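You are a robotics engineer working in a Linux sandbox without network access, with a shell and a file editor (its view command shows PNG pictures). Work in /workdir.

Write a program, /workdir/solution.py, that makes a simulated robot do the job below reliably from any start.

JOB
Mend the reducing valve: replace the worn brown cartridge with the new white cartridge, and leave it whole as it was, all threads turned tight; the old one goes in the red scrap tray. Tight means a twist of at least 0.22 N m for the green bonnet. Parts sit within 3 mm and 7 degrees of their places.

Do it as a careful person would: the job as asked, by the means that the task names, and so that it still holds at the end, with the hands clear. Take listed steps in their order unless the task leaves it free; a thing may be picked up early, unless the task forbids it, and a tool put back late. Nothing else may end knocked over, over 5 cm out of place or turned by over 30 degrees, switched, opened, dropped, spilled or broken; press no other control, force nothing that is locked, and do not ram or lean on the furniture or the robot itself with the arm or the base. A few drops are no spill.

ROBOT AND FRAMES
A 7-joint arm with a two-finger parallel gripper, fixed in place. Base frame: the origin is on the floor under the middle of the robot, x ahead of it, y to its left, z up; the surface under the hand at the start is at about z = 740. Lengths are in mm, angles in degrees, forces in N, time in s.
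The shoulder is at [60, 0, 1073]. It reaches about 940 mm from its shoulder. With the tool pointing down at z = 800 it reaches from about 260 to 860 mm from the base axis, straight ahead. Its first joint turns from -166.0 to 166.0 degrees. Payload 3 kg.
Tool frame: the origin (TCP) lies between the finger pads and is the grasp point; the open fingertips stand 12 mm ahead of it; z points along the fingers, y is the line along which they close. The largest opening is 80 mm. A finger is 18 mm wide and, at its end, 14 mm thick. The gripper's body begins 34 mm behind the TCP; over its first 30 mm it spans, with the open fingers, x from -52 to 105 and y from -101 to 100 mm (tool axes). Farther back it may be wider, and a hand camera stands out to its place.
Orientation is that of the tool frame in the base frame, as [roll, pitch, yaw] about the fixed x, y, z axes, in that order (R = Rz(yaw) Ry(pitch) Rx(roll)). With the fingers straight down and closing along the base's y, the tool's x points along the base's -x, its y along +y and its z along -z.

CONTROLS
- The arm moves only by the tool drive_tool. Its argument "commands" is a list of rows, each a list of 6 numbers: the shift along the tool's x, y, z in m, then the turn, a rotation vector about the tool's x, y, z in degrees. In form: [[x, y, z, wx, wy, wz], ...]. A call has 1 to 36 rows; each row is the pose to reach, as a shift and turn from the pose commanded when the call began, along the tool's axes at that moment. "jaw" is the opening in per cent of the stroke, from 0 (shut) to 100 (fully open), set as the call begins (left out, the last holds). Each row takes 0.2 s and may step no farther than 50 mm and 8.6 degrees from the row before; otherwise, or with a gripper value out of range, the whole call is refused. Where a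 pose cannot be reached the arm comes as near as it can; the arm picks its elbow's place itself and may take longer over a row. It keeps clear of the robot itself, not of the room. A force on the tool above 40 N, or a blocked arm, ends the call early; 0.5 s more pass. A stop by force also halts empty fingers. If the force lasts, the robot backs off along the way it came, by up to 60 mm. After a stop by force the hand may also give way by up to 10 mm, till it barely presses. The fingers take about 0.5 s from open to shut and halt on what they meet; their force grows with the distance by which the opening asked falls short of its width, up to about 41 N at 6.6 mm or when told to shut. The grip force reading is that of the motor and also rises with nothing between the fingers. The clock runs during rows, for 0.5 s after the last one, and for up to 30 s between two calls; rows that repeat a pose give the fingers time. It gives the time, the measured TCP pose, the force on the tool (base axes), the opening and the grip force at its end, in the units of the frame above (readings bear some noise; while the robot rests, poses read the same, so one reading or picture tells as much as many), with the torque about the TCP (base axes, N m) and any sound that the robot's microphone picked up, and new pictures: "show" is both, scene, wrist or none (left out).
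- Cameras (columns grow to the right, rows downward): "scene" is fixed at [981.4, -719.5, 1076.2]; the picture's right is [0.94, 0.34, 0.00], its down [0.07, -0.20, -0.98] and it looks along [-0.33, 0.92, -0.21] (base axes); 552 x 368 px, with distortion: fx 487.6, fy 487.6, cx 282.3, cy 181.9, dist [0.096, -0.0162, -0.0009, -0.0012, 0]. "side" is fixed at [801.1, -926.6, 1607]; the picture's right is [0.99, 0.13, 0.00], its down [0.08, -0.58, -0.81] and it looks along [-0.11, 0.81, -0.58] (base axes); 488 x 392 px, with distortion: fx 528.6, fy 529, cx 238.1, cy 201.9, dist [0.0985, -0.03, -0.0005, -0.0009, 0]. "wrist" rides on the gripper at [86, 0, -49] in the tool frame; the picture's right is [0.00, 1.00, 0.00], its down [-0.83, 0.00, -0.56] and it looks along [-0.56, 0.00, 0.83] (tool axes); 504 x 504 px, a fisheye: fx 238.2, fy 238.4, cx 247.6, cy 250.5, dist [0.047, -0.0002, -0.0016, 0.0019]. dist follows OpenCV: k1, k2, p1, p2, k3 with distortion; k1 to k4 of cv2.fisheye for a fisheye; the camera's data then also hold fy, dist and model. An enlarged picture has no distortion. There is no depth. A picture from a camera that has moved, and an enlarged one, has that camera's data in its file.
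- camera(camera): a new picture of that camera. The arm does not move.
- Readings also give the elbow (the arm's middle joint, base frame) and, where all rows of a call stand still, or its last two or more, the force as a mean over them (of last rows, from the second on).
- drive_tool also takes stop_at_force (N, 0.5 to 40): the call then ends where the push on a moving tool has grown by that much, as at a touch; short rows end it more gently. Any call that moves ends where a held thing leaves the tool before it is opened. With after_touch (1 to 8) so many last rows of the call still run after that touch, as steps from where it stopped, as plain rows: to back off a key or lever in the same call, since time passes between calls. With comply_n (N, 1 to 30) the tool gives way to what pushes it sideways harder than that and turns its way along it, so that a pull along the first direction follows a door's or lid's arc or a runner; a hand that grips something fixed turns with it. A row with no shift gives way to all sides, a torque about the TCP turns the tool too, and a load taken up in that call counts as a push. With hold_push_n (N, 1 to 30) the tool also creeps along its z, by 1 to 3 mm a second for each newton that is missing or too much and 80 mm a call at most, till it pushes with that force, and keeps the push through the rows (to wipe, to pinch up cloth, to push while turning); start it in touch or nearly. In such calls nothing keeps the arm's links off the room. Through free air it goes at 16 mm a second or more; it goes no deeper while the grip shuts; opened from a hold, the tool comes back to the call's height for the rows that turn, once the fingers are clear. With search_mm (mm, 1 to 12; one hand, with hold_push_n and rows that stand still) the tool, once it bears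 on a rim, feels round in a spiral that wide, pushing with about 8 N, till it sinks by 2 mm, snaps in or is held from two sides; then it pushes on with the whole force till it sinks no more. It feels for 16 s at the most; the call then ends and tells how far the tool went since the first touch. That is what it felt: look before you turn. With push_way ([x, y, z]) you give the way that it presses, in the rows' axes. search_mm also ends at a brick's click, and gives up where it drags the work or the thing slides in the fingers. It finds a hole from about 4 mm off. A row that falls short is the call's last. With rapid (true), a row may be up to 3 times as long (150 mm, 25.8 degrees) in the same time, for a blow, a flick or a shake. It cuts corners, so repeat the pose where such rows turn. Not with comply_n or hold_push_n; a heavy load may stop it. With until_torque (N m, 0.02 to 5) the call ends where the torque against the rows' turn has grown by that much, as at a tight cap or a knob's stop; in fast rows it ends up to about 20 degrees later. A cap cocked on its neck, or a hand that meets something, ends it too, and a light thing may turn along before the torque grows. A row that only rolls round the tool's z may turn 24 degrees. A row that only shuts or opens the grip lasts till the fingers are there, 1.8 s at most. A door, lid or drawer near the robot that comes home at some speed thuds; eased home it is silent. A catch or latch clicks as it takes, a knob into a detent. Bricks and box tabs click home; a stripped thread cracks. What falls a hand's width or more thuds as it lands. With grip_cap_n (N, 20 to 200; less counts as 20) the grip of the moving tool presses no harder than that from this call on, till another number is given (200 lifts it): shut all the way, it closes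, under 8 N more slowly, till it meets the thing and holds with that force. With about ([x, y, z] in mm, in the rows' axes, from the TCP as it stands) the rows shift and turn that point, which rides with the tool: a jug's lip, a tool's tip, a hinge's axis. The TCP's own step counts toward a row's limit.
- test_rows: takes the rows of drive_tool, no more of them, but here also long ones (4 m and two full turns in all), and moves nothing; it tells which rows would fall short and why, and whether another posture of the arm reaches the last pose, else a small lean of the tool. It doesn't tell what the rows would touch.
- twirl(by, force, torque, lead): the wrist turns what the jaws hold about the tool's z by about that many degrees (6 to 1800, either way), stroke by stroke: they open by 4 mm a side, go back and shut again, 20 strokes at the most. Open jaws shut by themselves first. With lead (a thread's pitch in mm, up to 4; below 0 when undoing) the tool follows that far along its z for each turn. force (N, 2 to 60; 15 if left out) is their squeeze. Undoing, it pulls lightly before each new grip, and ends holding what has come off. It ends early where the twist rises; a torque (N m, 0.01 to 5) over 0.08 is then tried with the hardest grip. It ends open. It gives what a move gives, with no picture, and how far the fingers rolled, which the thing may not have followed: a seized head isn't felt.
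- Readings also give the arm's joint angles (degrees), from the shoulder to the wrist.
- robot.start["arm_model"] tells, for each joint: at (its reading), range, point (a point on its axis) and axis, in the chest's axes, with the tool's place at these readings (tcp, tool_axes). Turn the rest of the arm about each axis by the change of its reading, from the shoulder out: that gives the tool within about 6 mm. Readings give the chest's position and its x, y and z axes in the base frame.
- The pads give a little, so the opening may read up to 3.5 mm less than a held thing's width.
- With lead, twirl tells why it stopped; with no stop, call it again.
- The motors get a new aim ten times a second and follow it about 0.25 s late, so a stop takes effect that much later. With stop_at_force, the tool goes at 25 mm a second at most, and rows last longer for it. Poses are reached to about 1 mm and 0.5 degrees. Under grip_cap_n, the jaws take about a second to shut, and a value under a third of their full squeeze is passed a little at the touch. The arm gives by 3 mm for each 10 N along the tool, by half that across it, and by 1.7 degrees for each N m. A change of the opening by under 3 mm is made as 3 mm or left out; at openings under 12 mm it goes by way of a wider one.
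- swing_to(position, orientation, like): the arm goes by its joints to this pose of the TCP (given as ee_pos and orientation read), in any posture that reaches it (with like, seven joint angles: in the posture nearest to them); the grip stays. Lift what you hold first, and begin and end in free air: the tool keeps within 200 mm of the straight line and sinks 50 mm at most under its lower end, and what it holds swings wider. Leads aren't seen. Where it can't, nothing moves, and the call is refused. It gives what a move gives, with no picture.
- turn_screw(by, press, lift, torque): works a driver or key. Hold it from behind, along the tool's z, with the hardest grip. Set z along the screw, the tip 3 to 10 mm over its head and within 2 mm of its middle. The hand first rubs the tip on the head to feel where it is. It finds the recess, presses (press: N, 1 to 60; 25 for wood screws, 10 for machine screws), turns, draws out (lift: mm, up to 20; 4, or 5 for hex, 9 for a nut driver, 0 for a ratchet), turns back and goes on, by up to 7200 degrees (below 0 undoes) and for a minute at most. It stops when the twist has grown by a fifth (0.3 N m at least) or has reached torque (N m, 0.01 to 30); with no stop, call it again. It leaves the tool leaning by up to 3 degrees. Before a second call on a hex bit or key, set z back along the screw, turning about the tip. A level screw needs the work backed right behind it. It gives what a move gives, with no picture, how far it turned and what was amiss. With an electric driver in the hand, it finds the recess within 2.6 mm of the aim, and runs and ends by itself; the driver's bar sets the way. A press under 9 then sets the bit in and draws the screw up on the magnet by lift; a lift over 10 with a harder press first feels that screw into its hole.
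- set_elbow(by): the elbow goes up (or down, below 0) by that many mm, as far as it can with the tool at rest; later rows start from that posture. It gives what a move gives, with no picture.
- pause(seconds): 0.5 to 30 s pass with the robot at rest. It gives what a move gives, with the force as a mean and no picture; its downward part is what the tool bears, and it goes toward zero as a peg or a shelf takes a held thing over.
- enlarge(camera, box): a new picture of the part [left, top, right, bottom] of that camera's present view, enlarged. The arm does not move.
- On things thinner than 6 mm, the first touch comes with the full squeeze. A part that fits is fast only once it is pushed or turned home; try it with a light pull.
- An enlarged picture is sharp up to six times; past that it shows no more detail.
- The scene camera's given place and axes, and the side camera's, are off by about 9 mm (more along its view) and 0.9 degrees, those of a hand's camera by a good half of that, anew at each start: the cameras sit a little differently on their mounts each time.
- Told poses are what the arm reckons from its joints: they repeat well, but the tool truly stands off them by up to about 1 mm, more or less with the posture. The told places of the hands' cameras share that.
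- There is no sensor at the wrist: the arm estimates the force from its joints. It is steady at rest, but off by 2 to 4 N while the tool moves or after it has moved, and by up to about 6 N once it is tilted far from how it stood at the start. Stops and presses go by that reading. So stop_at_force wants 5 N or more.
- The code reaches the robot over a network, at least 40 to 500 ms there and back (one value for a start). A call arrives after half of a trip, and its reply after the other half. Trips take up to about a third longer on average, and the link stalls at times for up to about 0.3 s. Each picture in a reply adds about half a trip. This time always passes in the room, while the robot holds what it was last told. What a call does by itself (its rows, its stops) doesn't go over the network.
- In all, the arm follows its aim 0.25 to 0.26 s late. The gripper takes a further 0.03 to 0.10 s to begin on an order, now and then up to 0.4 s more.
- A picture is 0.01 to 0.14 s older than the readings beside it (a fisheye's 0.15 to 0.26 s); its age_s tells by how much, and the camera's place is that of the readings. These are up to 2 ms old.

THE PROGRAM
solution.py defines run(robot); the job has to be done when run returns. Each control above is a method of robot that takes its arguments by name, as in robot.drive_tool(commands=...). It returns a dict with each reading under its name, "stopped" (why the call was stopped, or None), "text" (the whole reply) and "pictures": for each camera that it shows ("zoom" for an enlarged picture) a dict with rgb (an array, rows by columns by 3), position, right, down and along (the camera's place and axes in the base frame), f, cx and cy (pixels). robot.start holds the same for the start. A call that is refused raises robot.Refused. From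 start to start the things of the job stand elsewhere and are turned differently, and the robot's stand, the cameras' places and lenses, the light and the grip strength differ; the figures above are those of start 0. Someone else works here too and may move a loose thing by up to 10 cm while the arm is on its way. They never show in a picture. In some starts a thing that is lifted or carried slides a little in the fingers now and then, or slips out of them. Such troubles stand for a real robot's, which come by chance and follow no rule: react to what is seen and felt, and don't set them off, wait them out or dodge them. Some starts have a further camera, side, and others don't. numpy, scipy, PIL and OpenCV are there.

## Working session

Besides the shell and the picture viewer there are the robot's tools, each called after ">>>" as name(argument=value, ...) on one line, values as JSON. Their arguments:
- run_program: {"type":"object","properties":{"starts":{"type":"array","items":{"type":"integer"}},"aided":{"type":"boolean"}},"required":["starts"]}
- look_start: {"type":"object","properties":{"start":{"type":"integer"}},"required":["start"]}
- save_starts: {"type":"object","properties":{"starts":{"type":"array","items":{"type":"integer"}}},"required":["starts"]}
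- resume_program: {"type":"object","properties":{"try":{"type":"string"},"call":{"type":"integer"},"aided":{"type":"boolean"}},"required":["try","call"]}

Start 0 reads:
time: 0.0
ee_pos: [416.2, 249.0, 1059.6]
orientation: [180.0, 0.0, -179.9]
force: [0.0, 0.0, 0.0]
moment: [0.01, 0.0, 0.0]
finger_gap: 80.0
finger_force: 0.1
joint angles: [33.0, -18.7, 1.8, 140.5, 0.7, 58.2, 34.3]
elbow: [39.0, -11.1, 1398.9]
chest position: [-0.1, -0.2, 1072.9]
chest axes: [[1.0, 0.0004, 0.0], [-0.0004, 1.0, 0.0], [0.0, 0.0, 1.0]]
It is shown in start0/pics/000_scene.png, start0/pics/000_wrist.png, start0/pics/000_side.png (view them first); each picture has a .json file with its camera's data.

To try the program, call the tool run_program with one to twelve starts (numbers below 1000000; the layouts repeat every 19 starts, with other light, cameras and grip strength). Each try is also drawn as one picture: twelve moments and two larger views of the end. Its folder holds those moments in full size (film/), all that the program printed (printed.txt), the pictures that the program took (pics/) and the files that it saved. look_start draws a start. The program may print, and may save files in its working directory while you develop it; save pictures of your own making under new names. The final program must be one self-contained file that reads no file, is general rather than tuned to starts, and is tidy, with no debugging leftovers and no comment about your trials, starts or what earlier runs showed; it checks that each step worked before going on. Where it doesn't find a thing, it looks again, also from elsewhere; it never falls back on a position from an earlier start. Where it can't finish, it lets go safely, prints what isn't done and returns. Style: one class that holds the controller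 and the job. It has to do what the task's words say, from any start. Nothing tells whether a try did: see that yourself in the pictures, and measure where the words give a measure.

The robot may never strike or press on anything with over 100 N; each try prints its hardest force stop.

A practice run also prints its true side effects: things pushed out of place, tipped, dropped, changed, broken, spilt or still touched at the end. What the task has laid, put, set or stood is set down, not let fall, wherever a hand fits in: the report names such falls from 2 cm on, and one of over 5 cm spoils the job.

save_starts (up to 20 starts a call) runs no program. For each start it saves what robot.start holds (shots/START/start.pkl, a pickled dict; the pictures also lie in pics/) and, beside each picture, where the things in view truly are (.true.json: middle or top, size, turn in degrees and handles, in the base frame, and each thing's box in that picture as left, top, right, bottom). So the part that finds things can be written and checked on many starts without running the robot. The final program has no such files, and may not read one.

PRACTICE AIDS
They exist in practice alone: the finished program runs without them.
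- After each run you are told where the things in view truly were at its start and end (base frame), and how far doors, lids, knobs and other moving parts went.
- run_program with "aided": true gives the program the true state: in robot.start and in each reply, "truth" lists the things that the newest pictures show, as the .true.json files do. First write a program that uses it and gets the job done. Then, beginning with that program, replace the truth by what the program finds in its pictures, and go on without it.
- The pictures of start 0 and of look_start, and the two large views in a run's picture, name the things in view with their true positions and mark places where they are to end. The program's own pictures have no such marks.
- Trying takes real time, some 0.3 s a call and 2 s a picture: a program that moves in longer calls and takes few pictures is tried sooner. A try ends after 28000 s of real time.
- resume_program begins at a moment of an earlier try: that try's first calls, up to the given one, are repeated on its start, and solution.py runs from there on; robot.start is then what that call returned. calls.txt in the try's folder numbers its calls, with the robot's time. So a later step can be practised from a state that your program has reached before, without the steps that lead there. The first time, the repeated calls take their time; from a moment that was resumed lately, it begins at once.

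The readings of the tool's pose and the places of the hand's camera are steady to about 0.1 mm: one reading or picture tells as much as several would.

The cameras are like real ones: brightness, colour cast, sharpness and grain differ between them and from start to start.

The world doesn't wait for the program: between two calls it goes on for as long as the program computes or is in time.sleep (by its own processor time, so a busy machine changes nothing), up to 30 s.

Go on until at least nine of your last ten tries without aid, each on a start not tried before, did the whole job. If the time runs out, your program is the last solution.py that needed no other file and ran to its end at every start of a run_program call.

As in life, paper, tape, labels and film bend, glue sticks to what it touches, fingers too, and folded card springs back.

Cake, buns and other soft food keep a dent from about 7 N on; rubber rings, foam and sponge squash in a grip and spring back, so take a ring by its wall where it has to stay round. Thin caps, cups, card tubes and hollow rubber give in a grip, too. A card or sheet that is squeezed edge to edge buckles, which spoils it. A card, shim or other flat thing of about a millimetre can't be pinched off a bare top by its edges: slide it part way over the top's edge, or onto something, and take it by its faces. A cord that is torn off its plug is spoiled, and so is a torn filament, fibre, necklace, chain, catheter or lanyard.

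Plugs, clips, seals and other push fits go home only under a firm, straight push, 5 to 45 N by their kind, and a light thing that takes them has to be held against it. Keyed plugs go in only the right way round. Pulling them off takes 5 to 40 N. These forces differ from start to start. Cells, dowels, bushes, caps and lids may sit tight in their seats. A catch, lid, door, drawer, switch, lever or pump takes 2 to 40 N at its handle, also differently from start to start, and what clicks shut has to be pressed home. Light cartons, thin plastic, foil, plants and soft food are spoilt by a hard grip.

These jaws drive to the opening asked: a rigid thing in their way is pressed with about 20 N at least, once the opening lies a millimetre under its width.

```bash
cd /workdir; ls -laR . | head -50; cat start0/pics/*.json; nproc; free -g; python3 -V
```

```text
.:
total 16
drwxr-xr-x  4 agent agent 4096 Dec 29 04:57 .
drwxr-xr-x 22 root  root  4096 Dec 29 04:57 ..
drwxr-xr-x  2 agent agent 4096 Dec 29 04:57 pics
drwxr-xr-x  3 agent agent 4096 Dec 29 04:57 start0

./pics:
total 8
drwxr-xr-x 2 agent agent 4096 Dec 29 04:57 .
drwxr-xr-x 4 agent agent 4096 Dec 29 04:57 ..

./start0:
total 12
drwxr-xr-x 3 agent agent 4096 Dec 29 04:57 .
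drwxr-xr-x 4 agent agent 4096 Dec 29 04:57 ..
drwxr-xr-x 2 agent agent 4096 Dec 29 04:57 pics

./start0/pics:
total 1004
drwxr-xr-x 2 agent agent   4096 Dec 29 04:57 .
drwxr-xr-x 3 agent agent   4096 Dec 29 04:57 ..
-rw-r--r-- 1 agent agent    274 Jan  1  1970 000_scene.json
-rw-r--r-- 1 agent agent 325907 Jan  1  1970 000_scene.png
-rw-r--r-- 1 agent agent    272 Jan  1  1970 000_side.json
-rw-r--r-- 1 agent agent 326171 Jan  1  1970 000_side.png
-rw-r--r-- 1 agent agent    269 Jan  1  1970 000_wrist.json
-rw-r--r-- 1 agent agent 351875 Jan  1  1970 000_wrist.png
{"position": [981.4, -719.5, 1076.2], "right": [0.9396, 0.3423, 0.0], "down": [0.0722, -0.1983, -0.9775], "along": [-0.3346, 0.9184, -0.211], "f": 487.6, "cx": 282.3, "cy": 181.9, "fy": 487.6, "dist": [0.096, -0.0162, -0.0009, -0.0012, 0], "model": "radial", "age_s": 0.024}{"position": [801.1, -926.6, 1607.0], "right": [0.9914, 0.1307, 0.0], "down": [0.0761, -0.5773, -0.813], "along": [-0.1062, 0.806, -0.5823], "f": 528.6, "cx": 238.1, "cy": 201.9, "fy": 529.0, "dist": [0.0985, -0.03, -0.0005, -0.0009, 0], "model": "radial", "age_s": 0.049}{"position": [331.0, 248.5, 1107.6], "right": [-0.0025, 1.0, 0.0001], "down": [0.8264, 0.0021, 0.5631], "along": [0.5631, 0.0014, -0.8264], "f": 238.2, "cx": 247.6, "cy": 250.5, "fy": 238.4, "dist": [0.047, -0.0002, -0.0016, 0.0019], "model": "fisheye", "age_s": 0.223}2
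               total        used        free      shared  buff/cache   available
Mem:               3           0           3           0           0           3
Swap:              0           0           0
Python 3.13.15
```

View /workdir/start0/pics/000_scene.png

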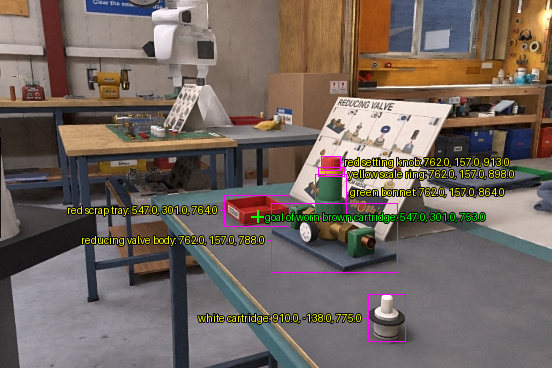

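View /workdir/start0/pics/000_wrist.png

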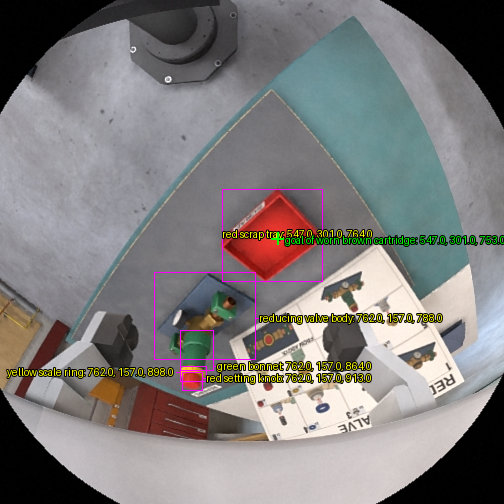

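View /workdir/start0/pics/000_side.png

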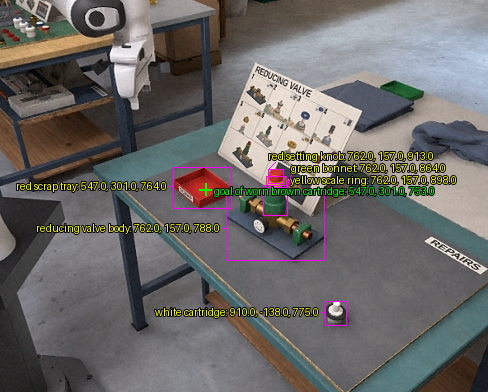

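```bash
cd /workdir; cat > solution.py <<'E'
import pickle
def run(robot):
    s = robot.start
    print({k:(v if k!='pictures' else {c:{kk:vv for kk,vv in p.items() if kk!='rgb'} for c,p in v.items()}) for k,v in s.items()})
    print([m for m in dir(robot) if not m.startswith('_')])
    r = robot.enlarge(camera='side', box=[210,55,370,215])
    print(r['text'])
    r = robot.enlarge(camera='side', box=[240,60,320,140])
    r = robot.enlarge(camera='side', box=[290,80,370,160])
    r = robot.enlarge(camera='side', box=[215,110,295,190])
    r = robot.enlarge(camera='side', box=[275,140,355,220])
    r = robot.enlarge(camera='scene', box=[285,85,455,255])
    r = robot.enlarge(camera='scene', box=[280,145,400,275])
    r = robot.enlarge(camera='scene', box=[355,285,420,350])
    r = robot.enlarge(camera='wrist', box=[220,240,460,450])
    print({c:{kk:vv for kk,vv in p.items() if kk!='rgb'} for c,p in r['pictures'].items()})
E
```

```text
(no output)
```

>>> run_program(starts=[0], aided=true)

```text
start 0: the program ran to its end; ended at 1 s after 9 calls; force stops 0; side effects: none; picture: runs/001_start0/film.png
truly, at the start (base frame, mm): reducing valve body middle [762.0, 157.0, 788.0], turned -39.0 degrees; white cartridge middle [910.0, -138.0, 775.0], turned -7.0 degrees; yellow scale ring middle [762.0, 157.0, 898.0], turned -39.0 degrees; green bonnet middle [762.0, 157.0, 864.0], turned -39.0 degrees; red setting knob middle [762.0, 157.0, 913.0], turned -39.0 degrees; red scrap tray top [547.0, 301.0, 753.0], turned -45.0 degrees; red scrap tray middle [547.0, 301.0, 764.0], turned -45.0 degrees
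truly, at the end (base frame, mm): reducing valve body middle [762.0, 157.0, 788.0], turned -39.0 degrees; white cartridge middle [910.0, -138.0, 775.0], turned -7.0 degrees; yellow scale ring middle [762.0, 157.0, 898.0], turned -39.0 degrees; green bonnet middle [762.0, 157.0, 864.0], turned -39.0 degrees; red setting knob middle [762.0, 157.0, 913.0], turned -39.0 degrees; red scrap tray top [547.0, 301.0, 753.0], turned -45.0 degrees; red scrap tray middle [547.0, 301.0, 764.0], turned -45.0 degrees
0, 58.0, 98.0], 'yaw': -39.0, 'tilt': 0, 'foot_top_z': [815.0, 913.0]}, {'name': 'red setting knob', 'centre': [762.0, 157.0, 913.0], 'size': [34.0, 34.0, 20.0], 'yaw': -39.0, 'tilt': 0, 'foot_top_z': [903.0, 923.0]}, {'name': 'red scrap tray', 'top': [547.0, 301.0, 753.0], 'size': [120.0, 100.0], 'yaw': -45.0}, {'name': 'red scrap tray', 'centre': [547.0, 301.0, 764.0], 'size': [130.0, 110.0, 30.0], 'yaw': -45.0, 'tilt': 0, 'foot_top_z': [749.0, 779.0]}], 'pictures': {'scene': {'position': array([ 981.4, -719.5, 1076.2]), 'right': array([0.9396, 0.3423, 0.    ]), 'down': array([ 0.0722, -0.1983, -0.9775]), 'along': array([-0.3346,  0.9184, -0.211 ]), 'f': 487.6, 'cx': 282.3, 'cy': 181.9, 'fy': 487.6, 'dist': array([ 0.096 , -0.0162, -0.0009, -0.0012,  0.    ]), 'model': 'radial', 'age_s': 0.024}, 'wrist': {'position': array([ 331. ,  248.5, 1107.6]), 'right': array([-2.5e-03,  1.0e+00,  1.0e-04]), 'down': array([0.8264, 0.0021, 0.5631]), 'along': array([ 0.5631,  0.0014, -0.8264]), 'f': 238.2, 'cx': 247.6, 'cy': 250.5, 'fy': 238.4, 'dist': array([ 0.047 , -0.0002, -0.0016,  0.0019]), 'model': 'fisheye', 'age_s': 0.223}, 'side': {'position': array([ 801.1, -926.6, 1607. ]), 'right': array([0.9914, 0.1307, 0.    ]), 'down': array([ 0.0761, -0.5773, -0.813 ]), 'along': array([-0.1062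,  0.806 , -0.5823]), 'f': 528.6, 'cx': 238.1, 'cy': 201.9, 'fy': 529.0, 'dist': array([ 0.0985, -0.03  , -0.0005, -0.0009,  0.    ]), 'model': 'radial', 'age_s': 0.049}}, 'arm_model': {'at': [33.02, -18.72, 1.78, 140.51, 0.69, 58.19, 34.32], 'range': [[-164.0, 164.0], [-99.0, 99.0], [-164.0, 164.0], [6.0, 174.0], [-164.0, 164.0], [-33.0, 179.0], [-209.0, 119.0]], 'point': [[60.0, 0.0, 0.0], [60.0, 0.0, 0.0], [-25.0, -55.3, 299.3], [39.0, -10.6, 325.7], [343.8, 199.0, 193.6], [343.8, 199.0, 193.6], [416.5, 248.7, 86.6]], 'axis': [[0.0, 0.0, 1.0], [-0.545, 0.8385, 0.0], [-0.2691, -0.1749, 0.9471], [-0.5694, 0.822, -0.01], [0.7017, 0.4797, -0.5269], [-0.5643, 0.8256, 0.0002], [0.0002, 0.0004, -1.0]], 'slides': [False, False, False, False, False, False, False], 'tcp': [416.5, 248.7, -13.4], 'tool_axes': [[-1.0, -0.0006, -0.0002], [-0.0006, 1.0, 0.0004], [0.0002, 0.0004, -1.0]]}}
['Refused', 'start']
2.47 times; it has an f, cx and cy of its own
{'zoom': {'position': array([ 331.1,  248.3, 1107.6]), 'right': array([-2.5e-03,  1.0e+00,  1.0e-04]), 'down': array([0.8264, 0.0021, 0.563 ]), 'along': array([ 0.563 ,  0.0014, -0.8264]), 'f': 219.9, 'cx': 32.1, 'cy': 32.1, 'age_s': 0.225}}
```

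>>> save_starts(starts=[0,1,2,3,4,5,6,7,8,9,10,11,12,13,14,15,16,17,18])

```text
shots/0: start.pkl, pics/000_scene.true.json, pics/000_wrist.true.json, pics/000_side.true.json
shots/1: start.pkl, pics/000_scene.true.json, pics/000_wrist.true.json, pics/000_side.true.json
shots/2: start.pkl, pics/000_scene.true.json, pics/000_wrist.true.json, pics/000_side.true.json
shots/3: start.pkl, pics/000_scene.true.json, pics/000_wrist.true.json, pics/000_side.true.json
shots/4: start.pkl, pics/000_scene.true.json, pics/000_wrist.true.json, pics/000_side.true.json
shots/5: start.pkl, pics/000_scene.true.json, pics/000_wrist.true.json, pics/000_side.true.json
shots/6: start.pkl, pics/000_scene.true.json, pics/000_wrist.true.json, pics/000_side.true.json
shots/7: start.pkl, pics/000_scene.true.json, pics/000_wrist.true.json, pics/000_side.true.json
shots/8: start.pkl, pics/000_scene.true.json, pics/000_wrist.true.json, pics/000_side.true.json
shots/9: start.pkl, pics/000_scene.true.json, pics/000_wrist.true.json, pics/000_side.true.json
shots/10: start.pkl, pics/000_scene.true.json, pics/000_wrist.true.json, pics/000_side.true.json
shots/11: start.pkl, pics/000_scene.true.json, pics/000_wrist.true.json, pics/000_side.true.json
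shots/12: start.pkl, pics/000_scene.true.json, pics/000_wrist.true.json, pics/000_side.true.json
shots/13: start.pkl, pics/000_scene.true.json, pics/000_wrist.true.json, pics/000_side.true.json
shots/14: start.pkl, pics/000_scene.true.json, pics/000_wrist.true.json, pics/000_side.true.json
shots/15: start.pkl, pics/000_scene.true.json, pics/000_wrist.true.json, pics/000_side.true.json
shots/16: start.pkl, pics/000_scene.true.json, pics/000_wrist.true.json, pics/000_side.true.json
shots/17: start.pkl, pics/000_scene.true.json, pics/000_wrist.true.json, pics/000_side.true.json
shots/18: start.pkl, pics/000_scene.true.json, pics/000_wrist.true.json, pics/000_side.true.json
```

```bash
cd /workdir; ls -R runs/001_start0; cat runs/001_start0/calls.txt; head -c 3500 runs/001_start0/printed.txt; echo; cat shots/1/pics/000_scene.true.json
```

```text
runs/001_start0:
calls.txt
film
film.png
pics
printed.txt
solution.py

runs/001_start0/film:
00_0s.png
01_0s.png
02_0s.png
03_0s.png
04_0s.png
05_0s.png
06_1s.png
07_1s.png
08_1s.png
09_1s.png
10_1s.png
11_1s.png

runs/001_start0/pics:
000_scene.json
000_scene.png
000_side.json
000_side.png
000_wrist.json
000_wrist.png
001_zoom.json
001_zoom.png
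002_zoom.json
002_zoom.png
003_zoom.json
003_zoom.png
004_zoom.json
004_zoom.png
005_zoom.json
005_zoom.png
006_zoom.json
006_zoom.png
007_zoom.json
007_zoom.png
008_zoom.json
008_zoom.png
009_zoom.json
009_zoom.png
1 0.1 s enlarge
2 0.1 s enlarge
3 0.2 s enlarge
4 0.3 s enlarge
5 0.4 s enlarge
6 0.5 s enlarge
7 0.6 s enlarge
8 0.7 s enlarge
9 0.8 s enlarge
{'stopped': None, 'text': 'time: 0.0\nee_pos: [416.2, 249.0, 1059.6]\norientation: [180.0, 0.0, -179.9]\nforce: [0.0, 0.0, 0.0]\nmoment: [0.01, 0.0, 0.0]\nfinger_gap: 80.0\nfinger_force: 0.1\njoint angles: [33.0, -18.7, 1.8, 140.5, 0.7, 58.2, 34.3]\nelbow: [39.0, -11.1, 1398.9]\nchest position: [-0.1, -0.2, 1072.9]\nchest axes: [[1.0, 0.0004, 0.0], [-0.0004, 1.0, 0.0], [0.0, 0.0, 1.0]]', 'time': 0.0, 'ee_pos': [416.2, 249.0, 1059.6], 'orientation': [180.0, 0.0, -179.9], 'force': [0.0, 0.0, 0.0], 'moment': [0.01, 0.0, 0.0], 'finger_gap': 80.0, 'finger_force': 0.1, 'joint angles': [33.0, -18.7, 1.8, 140.5, 0.7, 58.2, 34.3], 'elbow': [39.0, -11.1, 1398.9], 'chest position': [-0.1, -0.2, 1072.9], 'chest axes': [[1.0, 0.0004, 0.0], [-0.0004, 1.0, 0.0], [0.0, 0.0, 1.0]], 'truth': [{'name': 'reducing valve body', 'centre': [762.0, 157.0, 788.0], 'size': [240.0, 120.0, 78.0], 'yaw': -39.0, 'tilt': 0, 'foot_top_z': [749.0, 827.0]}, {'name': 'white cartridge', 'centre': [910.0, -138.0, 775.0], 'size': [45.0, 45.0, 52.0], 'yaw': -7.0, 'tilt': 0, 'foot_top_z': [749.0, 801.0]}, {'name': 'yellow scale ring', 'centre': [762.0, 157.0, 898.0], 'size': [47.0, 47.0, 9.0], 'yaw': -39.0, 'tilt': 0, 'foot_top_z': [893.0, 902.0]}, {'name': 'green bonnet', 'centre': [762.0, 157.0, 864.0], 'size': [58.0, 58.0, 98.0], 'yaw': -39.0, 'tilt': 0, 'foot_top_z': [815.0, 913.0]}, {'name': 'red setting knob', 'centre': [762.0, 157.0, 913.0], 'size': [34.0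, 34.0, 20.0], 'yaw': -39.0, 'tilt': 0, 'foot_top_z': [903.0, 923.0]}, {'name': 'red scrap tray', 'top': [547.0, 301.0, 753.0], 'size': [120.0, 100.0], 'yaw': -45.0}, {'name': 'red scrap tray', 'centre': [547.0, 301.0, 764.0], 'size': [130.0, 110.0, 30.0], 'yaw': -45.0, 'tilt': 0, 'foot_top_z': [749.0, 779.0]}], 'pictures': {'scene': {'position': array([ 981.4, -719.5, 1076.2]), 'right': array([0.9396, 0.3423, 0.    ]), 'down': array([ 0.0722, -0.1983, -0.9775]), 'along': array([-0.3346,  0.9184, -0.211 ]), 'f': 487.6, 'cx': 282.3, 'cy': 181.9, 'fy': 487.6, 'dist': array([ 0.096 , -0.0162, -0.0009, -0.0012,  0.    ]), 'model': 'radial', 'age_s': 0.024}, 'wrist': {'position': array([ 331. ,  248.5, 1107.6]), 'right': array([-2.5e-03,  1.0e+00,  1.0e-04]), 'down': array([0.8264, 0.0021, 0.5631]), 'along': array([ 0.5631,  0.0014, -0.8264]), 'f': 238.2, 'cx': 247.6, 'cy': 250.5, 'fy': 238.4, 'dist': array([ 0.047 , -0.0002, -0.0016,  0.0019]), 'model': 'fisheye', 'age_s': 0.223}, 'side': {'position': array([ 801.1, -926.6, 1607. ]), 'right': array([0.9914, 0.1307, 0.    ]), 'down': array([ 0.0761, -0.5773, -0.813 ]), 'along': array([-0.1062,  0.806 , -0.5823]), 'f': 528.6, 'cx': 238.1, 'cy': 201.9, 'fy': 529.0, 'dist': array([ 0.0985, -0.03  , -0.0005, -0.0009,  0.    ]), 'model': 'radial', 'age_s': 0.049}}, 'arm_model': {'at': [33.02, -18.72, 1.78, 140.51, 0.69, 58.19, 34.32], 'range': [[-164.0, 164.0], [-99.0, 99.0], [-164.0, 164.0], [6.0, 174.0], [-164.0, 164.0], [-33.0, 179.0], [-209.0, 119.0]], 'point': [[60.0, 0.0, 0.0], [60.0, 0.0, 0.0], [-25.0, -55.3, 299.3], [39.0, -10.6, 325.7], [343.8, 199.0, 193.6], [343.8, 199.0, 193.6], [416.5, 248.7, 86.6]], 'axis': [[0.0, 0.0, 1.0], [-0.545, 0.8385, 0.0], [-0.2691, -0.1749, 0.9471], [-0.5694, 0.822, -0.01], [0.7017, 0.4797,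 -0.5269], [-0.5643, 0.8256, 0.0002], [0.0002, 0.0004, -1.0]], 'slides': [False, False, False, False, False, False, False], 'tcp': [416.5, 248.7, -13.4], 'tool_axes': [[-1.0, -0.0006, -0.0002], [-0.0006, 1.0, 0.0004], [0.0002, 0.0004, -1.0]]}}
['Refused',
{"time_s": 0.0, "things": [{"name": "reducing valve body", "centre": [755.0, 218.0, 788.0], "size": [240.0, 120.0, 78.0], "yaw": -78.0, "tilt": 0, "foot_top_z": [749.0, 827.0], "box": [188, 195, 299, 253]}, {"name": "white cartridge", "centre": [812.0, 2.0, 775.0], "size": [45.0, 45.0, 52.0], "yaw": -155.0, "tilt": 0, "foot_top_z": [749.0, 801.0], "box": [294, 189, 311, 210]}, {"name": "yellow scale ring", "centre": [755.0, 218.0, 898.0], "size": [47.0, 47.0, 9.0], "yaw": -78.0, "tilt": 0, "foot_top_z": [893.0, 902.0], "box": [234, 164, 256, 172]}, {"name": "green bonnet", "centre": [755.0, 218.0, 864.0], "size": [58.0, 58.0, 98.0], "yaw": -78.0, "tilt": 0, "foot_top_z": [815.0, 913.0], "box": [232, 171, 259, 207]}, {"name": "red setting knob", "centre": [755.0, 218.0, 913.0], "size": [34.0, 34.0, 20.0], "yaw": -78.0, "tilt": 0, "foot_top_z": [903.0, 923.0], "box": [237, 156, 253, 167]}, {"name": "red scrap tray", "top": [553.0, 427.0, 753.0], "size": [120.0, 100.0], "yaw": -45.0}]}
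```

View /workdir/runs/001_start0/pics/001_zoom.png

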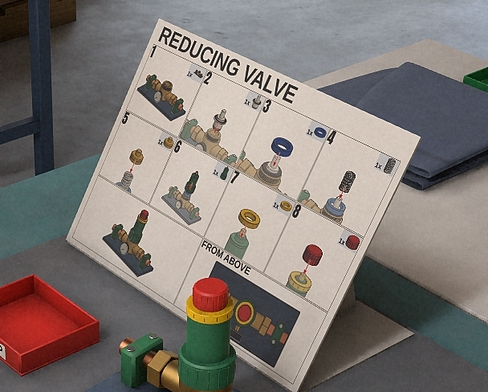

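View /workdir/runs/001_start0/pics/006_zoom.png

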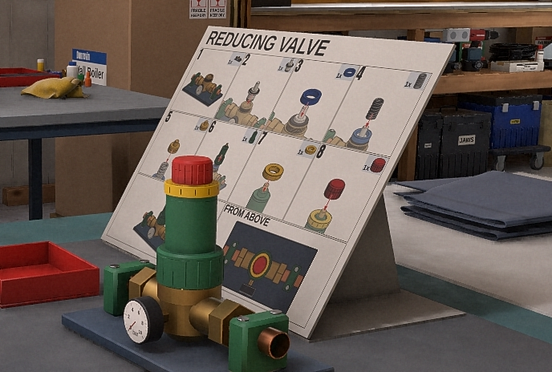

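View /workdir/runs/001_start0/pics/007_zoom.png

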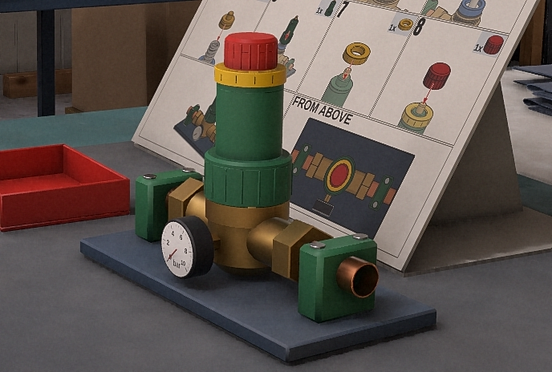

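View /workdir/runs/001_start0/pics/008_zoom.png

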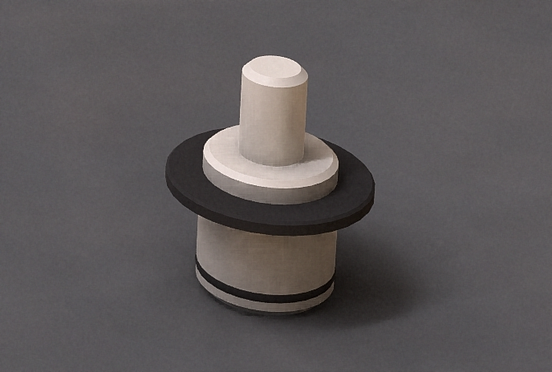

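View /workdir/runs/001_start0/pics/009_zoom.png

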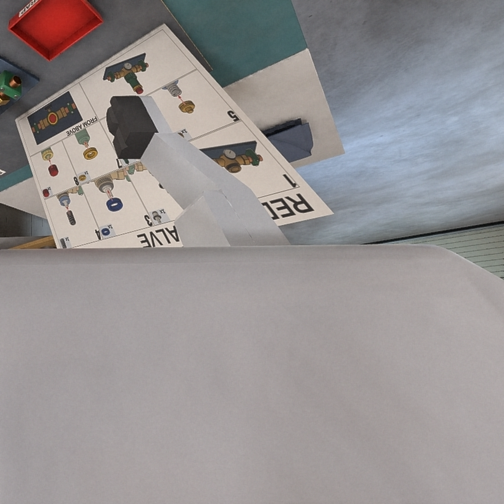

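```bash
cd /workdir; python3 -c "
from PIL import Image
ims=[Image.open(f'runs/001_start0/pics/00{i}_zoom.png') for i in (2,3,4,5)]
w,h=ims[0].size
M=Image.new('RGB',(2*w,2*h))
for i,m in enumerate(ims): M.paste(m,((i%2)*w,(i//2)*h))
M=M.resize((int(M.width*1.5),int(M.height*1.5)),Image.LANCZOS)
M.save('pics/board.png')
import pickle,json
for cam in ('scene','wrist','side'):
    M=Image.new('RGB',(5*400,4*(400 if cam=='wrist' else 300)))
    for s in range(19):
        d=pickle.load(open(f'shots/{s}/start.pkl','rb'))
        if cam in d['pictures']:
            im=Image.fromarray(d['pictures'][cam]['rgb']); im.thumbnail((400,400 if cam=='wrist' else 300))
            M.paste(im,((s%5)*400,(s//5)*(400 if cam=='wrist' else 300)))
    M.save(f'pics/all_{cam}.png')
for s in range(19):
    d=pickle.load(open(f'shots/{s}/start.pkl','rb'))
    T={}
    for cam in d['pictures']:
        for t in json.load(open(f'shots/{s}/pics/000_{cam}.true.json'))['things']:
            if 'centre' in t: T[t['name']]=(t['centre'],t['yaw'],t['size'])
    print(s,d['ee_pos'],d['orientation'],{c:(p['rgb'].shape[:2],p['position'].round().tolist(),p['f']) for c,p in d['pictures'].items()})
    for k,v in T.items(): print('     ',k,v)
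"

```

```text
0 [416.2, 249.0, 1059.6] [180.0, 0.0, -179.9] {'scene': ((368, 552), [981.0, -720.0, 1076.0], 487.6), 'wrist': ((504, 504), [331.0, 248.0, 1108.0], 238.2), 'side': ((392, 488), [801.0, -927.0, 1607.0], 528.6)}
      reducing valve body ([762.0, 157.0, 788.0], -39.0, [240.0, 120.0, 78.0])
      white cartridge ([910.0, -138.0, 775.0], -7.0, [45.0, 45.0, 52.0])
      yellow scale ring ([762.0, 157.0, 898.0], -39.0, [47.0, 47.0, 9.0])
      green bonnet ([762.0, 157.0, 864.0], -39.0, [58.0, 58.0, 98.0])
      red setting knob ([762.0, 157.0, 913.0], -39.0, [34.0, 34.0, 20.0])
      red scrap tray ([547.0, 301.0, 764.0], -45.0, [130.0, 110.0, 30.0])
1 [371.1, -126.6, 1111.3] [-179.9, 0.0, -180.0] {'scene': ((368, 552), [-76.0, 758.0, 1107.0], 462.4), 'wrist': ((504, 504), [285.0, -127.0, 1160.0], 238.2), 'side': ((392, 488), [722.0, -646.0, 1380.0], 508.0)}
      reducing valve body ([755.0, 218.0, 788.0], -78.0, [240.0, 120.0, 78.0])
      white cartridge ([812.0, 2.0, 775.0], -155.0, [45.0, 45.0, 52.0])
      yellow scale ring ([755.0, 218.0, 898.0], -78.0, [47.0, 47.0, 9.0])
      green bonnet ([755.0, 218.0, 864.0], -78.0, [58.0, 58.0, 98.0])
      red setting knob ([755.0, 218.0, 913.0], -78.0, [34.0, 34.0, 20.0])
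2 [526.0, 24.6, 1137.0] [180.0, 0.0, -180.0] {'scene': ((368, 552), [-161.0, 419.0, 1135.0], 476.0), 'wrist': ((504, 504), [440.0, 25.0, 1185.0], 238.2), 'side': ((392, 488), [852.0, -578.0, 1383.0], 519.4)}
      reducing valve body ([657.0, 166.0, 788.0], -63.0, [240.0, 120.0, 78.0])
      white cartridge ([900.0, -25.0, 775.0], -78.0, [45.0, 45.0, 52.0])
      yellow scale ring ([657.0, 166.0, 898.0], -63.0, [47.0, 47.0, 9.0])
      green bonnet ([657.0, 166.0, 864.0], -63.0, [58.0, 58.0, 98.0])
      red setting knob ([657.0, 166.0, 913.0], -63.0, [34.0, 34.0, 20.0])
3 [377.2, 304.9, 1083.4] [-179.9, 0.0, -179.9] {'scene': ((368, 552), [796.0, -600.0, 1160.0], 477.7), 'wrist': ((504, 504), [290.0, 304.0, 1132.0], 238.2), 'side': ((392, 488), [670.0, -1116.0, 1866.0], 528.6)}
      reducing valve body ([585.0, 192.0, 788.0], -32.0, [240.0, 120.0, 78.0])
      white cartridge ([730.0, -27.0, 775.0], -2.0, [45.0, 45.0, 52.0])
      yellow scale ring ([585.0, 192.0, 898.0], -32.0, [47.0, 47.0, 9.0])
      green bonnet ([585.0, 192.0, 864.0], -32.0, [58.0, 58.0, 98.0])
      red setting knob ([585.0, 192.0, 913.0], -32.0, [34.0, 34.0, 20.0])
      red scrap tray ([440.0, 388.0, 764.0], -47.0, [130.0, 110.0, 30.0])
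      leaflet ([673.0, 510.0, 882.0], -47.0, [420.0, 193.0, 265.0])
4 [305.6, 377.2, 1135.9] [-180.0, 0.0, 180.0] {'scene': ((368, 552), [-286.0, 533.0, 1102.0], 478.6), 'wrist': ((504, 504), [220.0, 376.0, 1184.0], 238.2), 'side': ((392, 488), [606.0, -483.0, 1422.0], 479.5)}
      reducing valve body ([526.0, 252.0, 788.0], -57.0, [240.0, 120.0, 78.0])
      white cartridge ([733.0, 40.0, 775.0], 176.0, [45.0, 45.0, 52.0])
      yellow scale ring ([526.0, 252.0, 898.0], -57.0, [47.0, 47.0, 9.0])
      green bonnet ([526.0, 252.0, 864.0], -57.0, [58.0, 58.0, 98.0])
      red setting knob ([526.0, 252.0, 913.0], -57.0, [34.0, 34.0, 20.0])
      red scrap tray ([390.0, 468.0, 764.0], -46.0, [130.0, 110.0, 30.0])
5 [427.0, 240.9, 1050.0] [180.0, 0.0, -180.0] {'scene': ((368, 552), [677.0, -576.0, 1148.0], 487.6), 'wrist': ((504, 504), [341.0, 240.0, 1098.0], 238.2), 'side': ((392, 488), [891.0, -907.0, 2027.0], 528.6)}
      reducing valve body ([734.0, 242.0, 788.0], -52.0, [240.0, 120.0, 78.0])
      white cartridge ([915.0, 83.0, 775.0], -20.0, [45.0, 45.0, 52.0])
      yellow scale ring ([734.0, 242.0, 898.0], -52.0, [47.0, 47.0, 9.0])
      green bonnet ([734.0, 242.0, 864.0], -52.0, [58.0, 58.0, 98.0])
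      red setting knob ([734.0, 242.0, 913.0], -52.0, [34.0, 34.0, 20.0])
      red scrap tray ([585.0, 426.0, 764.0], -46.0, [130.0, 110.0, 30.0])
6 [339.1, 356.5, 1115.8] [-180.0, 0.0, -179.8] {'scene': ((368, 552), [771.0, -371.0, 1094.0], 487.6), 'wrist': ((504, 504), [254.0, 356.0, 1164.0], 238.2), 'side': ((392, 488), [848.0, -369.0, 1762.0], 528.6)}
      reducing valve body ([644.0, 431.0, 788.0], -31.0, [240.0, 120.0, 78.0])
      white cartridge ([742.0, 253.0, 775.0], 8.0, [45.0, 45.0, 52.0])
      yellow scale ring ([644.0, 431.0, 898.0], -31.0, [47.0, 47.0, 9.0])
      green bonnet ([644.0, 431.0, 864.0], -31.0, [58.0, 58.0, 98.0])
      red setting knob ([644.0, 431.0, 913.0], -31.0, [34.0, 34.0, 20.0])
      red scrap tray ([447.0, 537.0, 764.0], -42.0, [130.0, 110.0, 30.0])
7 [480.6, -89.7, 1087.9] [180.0, 0.0, -179.9] {'scene': ((368, 552), [728.0, -971.0, 1303.0], 487.6), 'wrist': ((504, 504), [394.0, -89.0, 1136.0], 238.2), 'side': ((392, 488), [996.0, -431.0, 1400.0], 527.3)}
      reducing valve body ([712.0, 198.0, 788.0], -43.0, [240.0, 120.0, 78.0])
      white cartridge ([857.0, 54.0, 775.0], 141.0, [45.0, 45.0, 52.0])
      yellow scale ring ([712.0, 198.0, 898.0], -43.0, [47.0, 47.0, 9.0])
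      green bonnet ([712.0, 198.0, 864.0], -43.0, [58.0, 58.0, 98.0])
      red setting knob ([712.0, 198.0, 913.0], -43.0, [34.0, 34.0, 20.0])
8 [369.2, 315.2, 1101.5] [-180.0, 0.0, -180.0] {'scene': ((368, 552), [822.0, -406.0, 1266.0], 487.6), 'wrist': ((504, 504), [284.0, 315.0, 1150.0], 238.2), 'side': ((392, 488), [619.0, -974.0, 1855.0], 528.6)}
      reducing valve body ([644.0, 222.0, 788.0], -52.0, [240.0, 120.0, 78.0])
      white cartridge ([741.0, 330.0, 775.0], -82.0, [45.0, 45.0, 52.0])
      yellow scale ring ([644.0, 222.0, 898.0], -52.0, [47.0, 47.0, 9.0])
      green bonnet ([644.0, 222.0, 864.0], -52.0, [58.0, 58.0, 98.0])
      red setting knob ([644.0, 222.0, 913.0], -52.0, [34.0, 34.0, 20.0])
      red scrap tray ([514.0, 448.0, 764.0], -47.0, [130.0, 110.0, 30.0])
9 [383.2, 248.7, 1088.0] [180.0, 0.0, -180.0] {'scene': ((368, 552), [772.0, -966.0, 1154.0], 487.6), 'wrist': ((504, 504), [298.0, 250.0, 1134.0], 238.2), 'side': ((392, 488), [-29.0, 607.0, 1430.0], 493.8)}
      reducing valve body ([565.0, 172.0, 788.0], -43.0, [240.0, 120.0, 78.0])
      white cartridge ([779.0, 56.0, 775.0], -141.0, [45.0, 45.0, 52.0])
      yellow scale ring ([565.0, 172.0, 898.0], -43.0, [47.0, 47.0, 9.0])
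      green bonnet ([565.0, 172.0, 864.0], -43.0, [58.0, 58.0, 98.0])
      red setting knob ([565.0, 172.0, 913.0], -43.0, [34.0, 34.0, 20.0])
      red scrap tray ([435.0, 411.0, 764.0], -48.0, [130.0, 110.0, 30.0])
10 [137.9, 395.3, 1084.8] [-180.0, 0.0, 179.8] {'scene': ((368, 552), [596.0, -904.0, 1251.0], 487.6), 'wrist': ((504, 504), [51.0, 396.0, 1133.0], 238.2), 'side': ((392, 488), [586.0, -967.0, 1989.0], 528.6)}
      reducing valve body ([669.0, 294.0, 788.0], -36.0, [240.0, 120.0, 78.0])
      white cartridge ([785.0, 55.0, 775.0], 0.0, [45.0, 45.0, 52.0])
      yellow scale ring ([669.0, 294.0, 898.0], -36.0, [47.0, 47.0, 9.0])
      green bonnet ([669.0, 294.0, 864.0], -36.0, [58.0, 58.0, 98.0])
      red setting knob ([669.0, 294.0, 913.0], -36.0, [34.0, 34.0, 20.0])
11 [419.6, 39.0, 1132.9] [179.9, 0.1, 179.9] {'scene': ((368, 552), [-187.0, 410.0, 1151.0], 487.6), 'wrist': ((504, 504), [334.0, 39.0, 1181.0], 238.2), 'side': ((392, 488), [961.0, -1053.0, 1792.0], 528.6)}
      reducing valve body ([712.0, 182.0, 788.0], -54.0, [240.0, 120.0, 78.0])
      white cartridge ([788.0, 286.0, 775.0], -149.0, [45.0, 45.0, 52.0])
      yellow scale ring ([712.0, 182.0, 898.0], -54.0, [47.0, 47.0, 9.0])
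      green bonnet ([712.0, 182.0, 864.0], -54.0, [58.0, 58.0, 98.0])
      red setting knob ([712.0, 182.0, 913.0], -54.0, [34.0, 34.0, 20.0])
12 [513.1, -48.4, 1141.8] [180.0, 0.0, -179.9] {'scene': ((368, 552), [-172.0, 474.0, 1193.0], 461.6), 'wrist': ((504, 504), [428.0, -49.0, 1190.0], 238.2), 'side': ((392, 488), [739.0, -324.0, 1617.0], 459.9)}
      reducing valve body ([702.0, 194.0, 788.0], -75.0, [240.0, 120.0, 78.0])
      white cartridge ([803.0, -10.0, 775.0], 9.0, [45.0, 45.0, 52.0])
      yellow scale ring ([702.0, 194.0, 898.0], -75.0, [47.0, 47.0, 9.0])
      green bonnet ([702.0, 194.0, 864.0], -75.0, [58.0, 58.0, 98.0])
      red setting knob ([702.0, 194.0, 913.0], -75.0, [34.0, 34.0, 20.0])
13 [206.3, 424.6, 1137.4] [-180.0, 0.0, -180.0] {'scene': ((368, 552), [615.0, -920.0, 1145.0], 487.6), 'wrist': ((504, 504), [121.0, 424.0, 1186.0], 238.2), 'side': ((392, 488), [1128.0, -1445.0, 2035.0], 528.6)}
      reducing valve body ([709.0, 205.0, 788.0], -53.0, [240.0, 120.0, 78.0])
      white cartridge ([853.0, 111.0, 775.0], 24.0, [45.0, 45.0, 52.0])
      yellow scale ring ([709.0, 205.0, 898.0], -53.0, [47.0, 47.0, 9.0])
      green bonnet ([709.0, 205.0, 864.0], -53.0, [58.0, 58.0, 98.0])
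      red setting knob ([709.0, 205.0, 913.0], -53.0, [34.0, 34.0, 20.0])
14 [423.3, 13.3, 1117.2] [-180.0, 0.0, -179.9] {'scene': ((368, 552), [694.0, -937.0, 1326.0], 487.6), 'wrist': ((504, 504), [336.0, 13.0, 1165.0], 238.2), 'side': ((392, 488), [-352.0, 418.0, 1642.0], 528.6)}
      reducing valve body ([629.0, 142.0, 788.0], -41.0, [240.0, 120.0, 78.0])
      white cartridge ([836.0, 93.0, 775.0], -22.0, [45.0, 45.0, 52.0])
      yellow scale ring ([629.0, 142.0, 898.0], -41.0, [47.0, 47.0, 9.0])
      green bonnet ([629.0, 142.0, 864.0], -41.0, [58.0, 58.0, 98.0])
      red setting knob ([629.0, 142.0, 913.0], -41.0, [34.0, 34.0, 20.0])
15 [488.7, 256.0, 1115.7] [180.0, 0.0, -180.0] {'scene': ((368, 552), [-538.0, 298.0, 1319.0], 487.6), 'wrist': ((504, 504), [403.0, 255.0, 1164.0], 238.2), 'side': ((392, 488), [878.0, -698.0, 1565.0], 528.6)}
      reducing valve body ([633.0, 269.0, 788.0], -77.0, [240.0, 120.0, 78.0])
      white cartridge ([717.0, 26.0, 775.0], 51.0, [45.0, 45.0, 52.0])
      yellow scale ring ([633.0, 269.0, 898.0], -77.0, [47.0, 47.0, 9.0])
      green bonnet ([633.0, 269.0, 864.0], -77.0, [58.0, 58.0, 98.0])
      red setting knob ([633.0, 269.0, 913.0], -77.0, [34.0, 34.0, 20.0])
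      red scrap tray ([456.0, 418.0, 764.0], -44.0, [130.0, 110.0, 30.0])
      grey kitting board ([716.0, 299.0, 744.0], -44.0, [860.0, 530.0, 9.0])
      leaflet ([682.0, 552.0, 882.0], -44.0, [420.0, 193.0, 265.0])
16 [421.3, 9.7, 1117.2] [-179.8, 0.1, -179.7] {'scene': ((368, 552), [598.0, -724.0, 1113.0], 487.6), 'wrist': ((504, 504), [335.0, 9.0, 1165.0], 238.2), 'side': ((392, 488), [36.0, 546.0, 1428.0], 458.2)}
      reducing valve body ([667.0, 209.0, 788.0], -77.0, [240.0, 120.0, 78.0])
      white cartridge ([858.0, -73.0, 775.0], 75.0, [45.0, 45.0, 52.0])
      yellow scale ring ([667.0, 209.0, 898.0], -77.0, [47.0, 47.0, 9.0])
      green bonnet ([667.0, 209.0, 864.0], -77.0, [58.0, 58.0, 98.0])
      red setting knob ([667.0, 209.0, 913.0], -77.0, [34.0, 34.0, 20.0])
17 [365.7, 267.3, 1095.4] [180.0, 0.0, 180.0] {'scene': ((368, 552), [887.0, -497.0, 1121.0], 487.6), 'wrist': ((504, 504), [279.0, 268.0, 1143.0], 238.2), 'side': ((392, 488), [-74.0, 169.0, 1389.0], 478.6)}
      reducing valve body ([682.0, 154.0, 788.0], -36.0, [240.0, 120.0, 78.0])
      white cartridge ([830.0, 205.0, 775.0], 154.0, [45.0, 45.0, 52.0])
      yellow scale ring ([682.0, 154.0, 898.0], -36.0, [47.0, 47.0, 9.0])
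      green bonnet ([682.0, 154.0, 864.0], -36.0, [58.0, 58.0, 98.0])
      red setting knob ([682.0, 154.0, 913.0], -36.0, [34.0, 34.0, 20.0])
      red scrap tray ([532.0, 389.0, 764.0], -41.0, [130.0, 110.0, 30.0])
18 [382.5, -104.2, 1063.1] [-180.0, -0.1, 179.8] {'scene': ((368, 552), [-313.0, 420.0, 1242.0], 487.6), 'wrist': ((504, 504), [297.0, -104.0, 1112.0], 238.2), 'side': ((392, 488), [596.0, -791.0, 1682.0], 528.6)}
      reducing valve body ([658.0, 261.0, 788.0], -47.0, [240.0, 120.0, 78.0])
      white cartridge ([730.0, 55.0, 775.0], -173.0, [45.0, 45.0, 52.0])
      yellow scale ring ([658.0, 261.0, 898.0], -47.0, [47.0, 47.0, 9.0])
      green bonnet ([658.0, 261.0, 864.0], -47.0, [58.0, 58.0, 98.0])
      red setting knob ([658.0, 261.0, 913.0], -47.0, [34.0, 34.0, 20.0])
```

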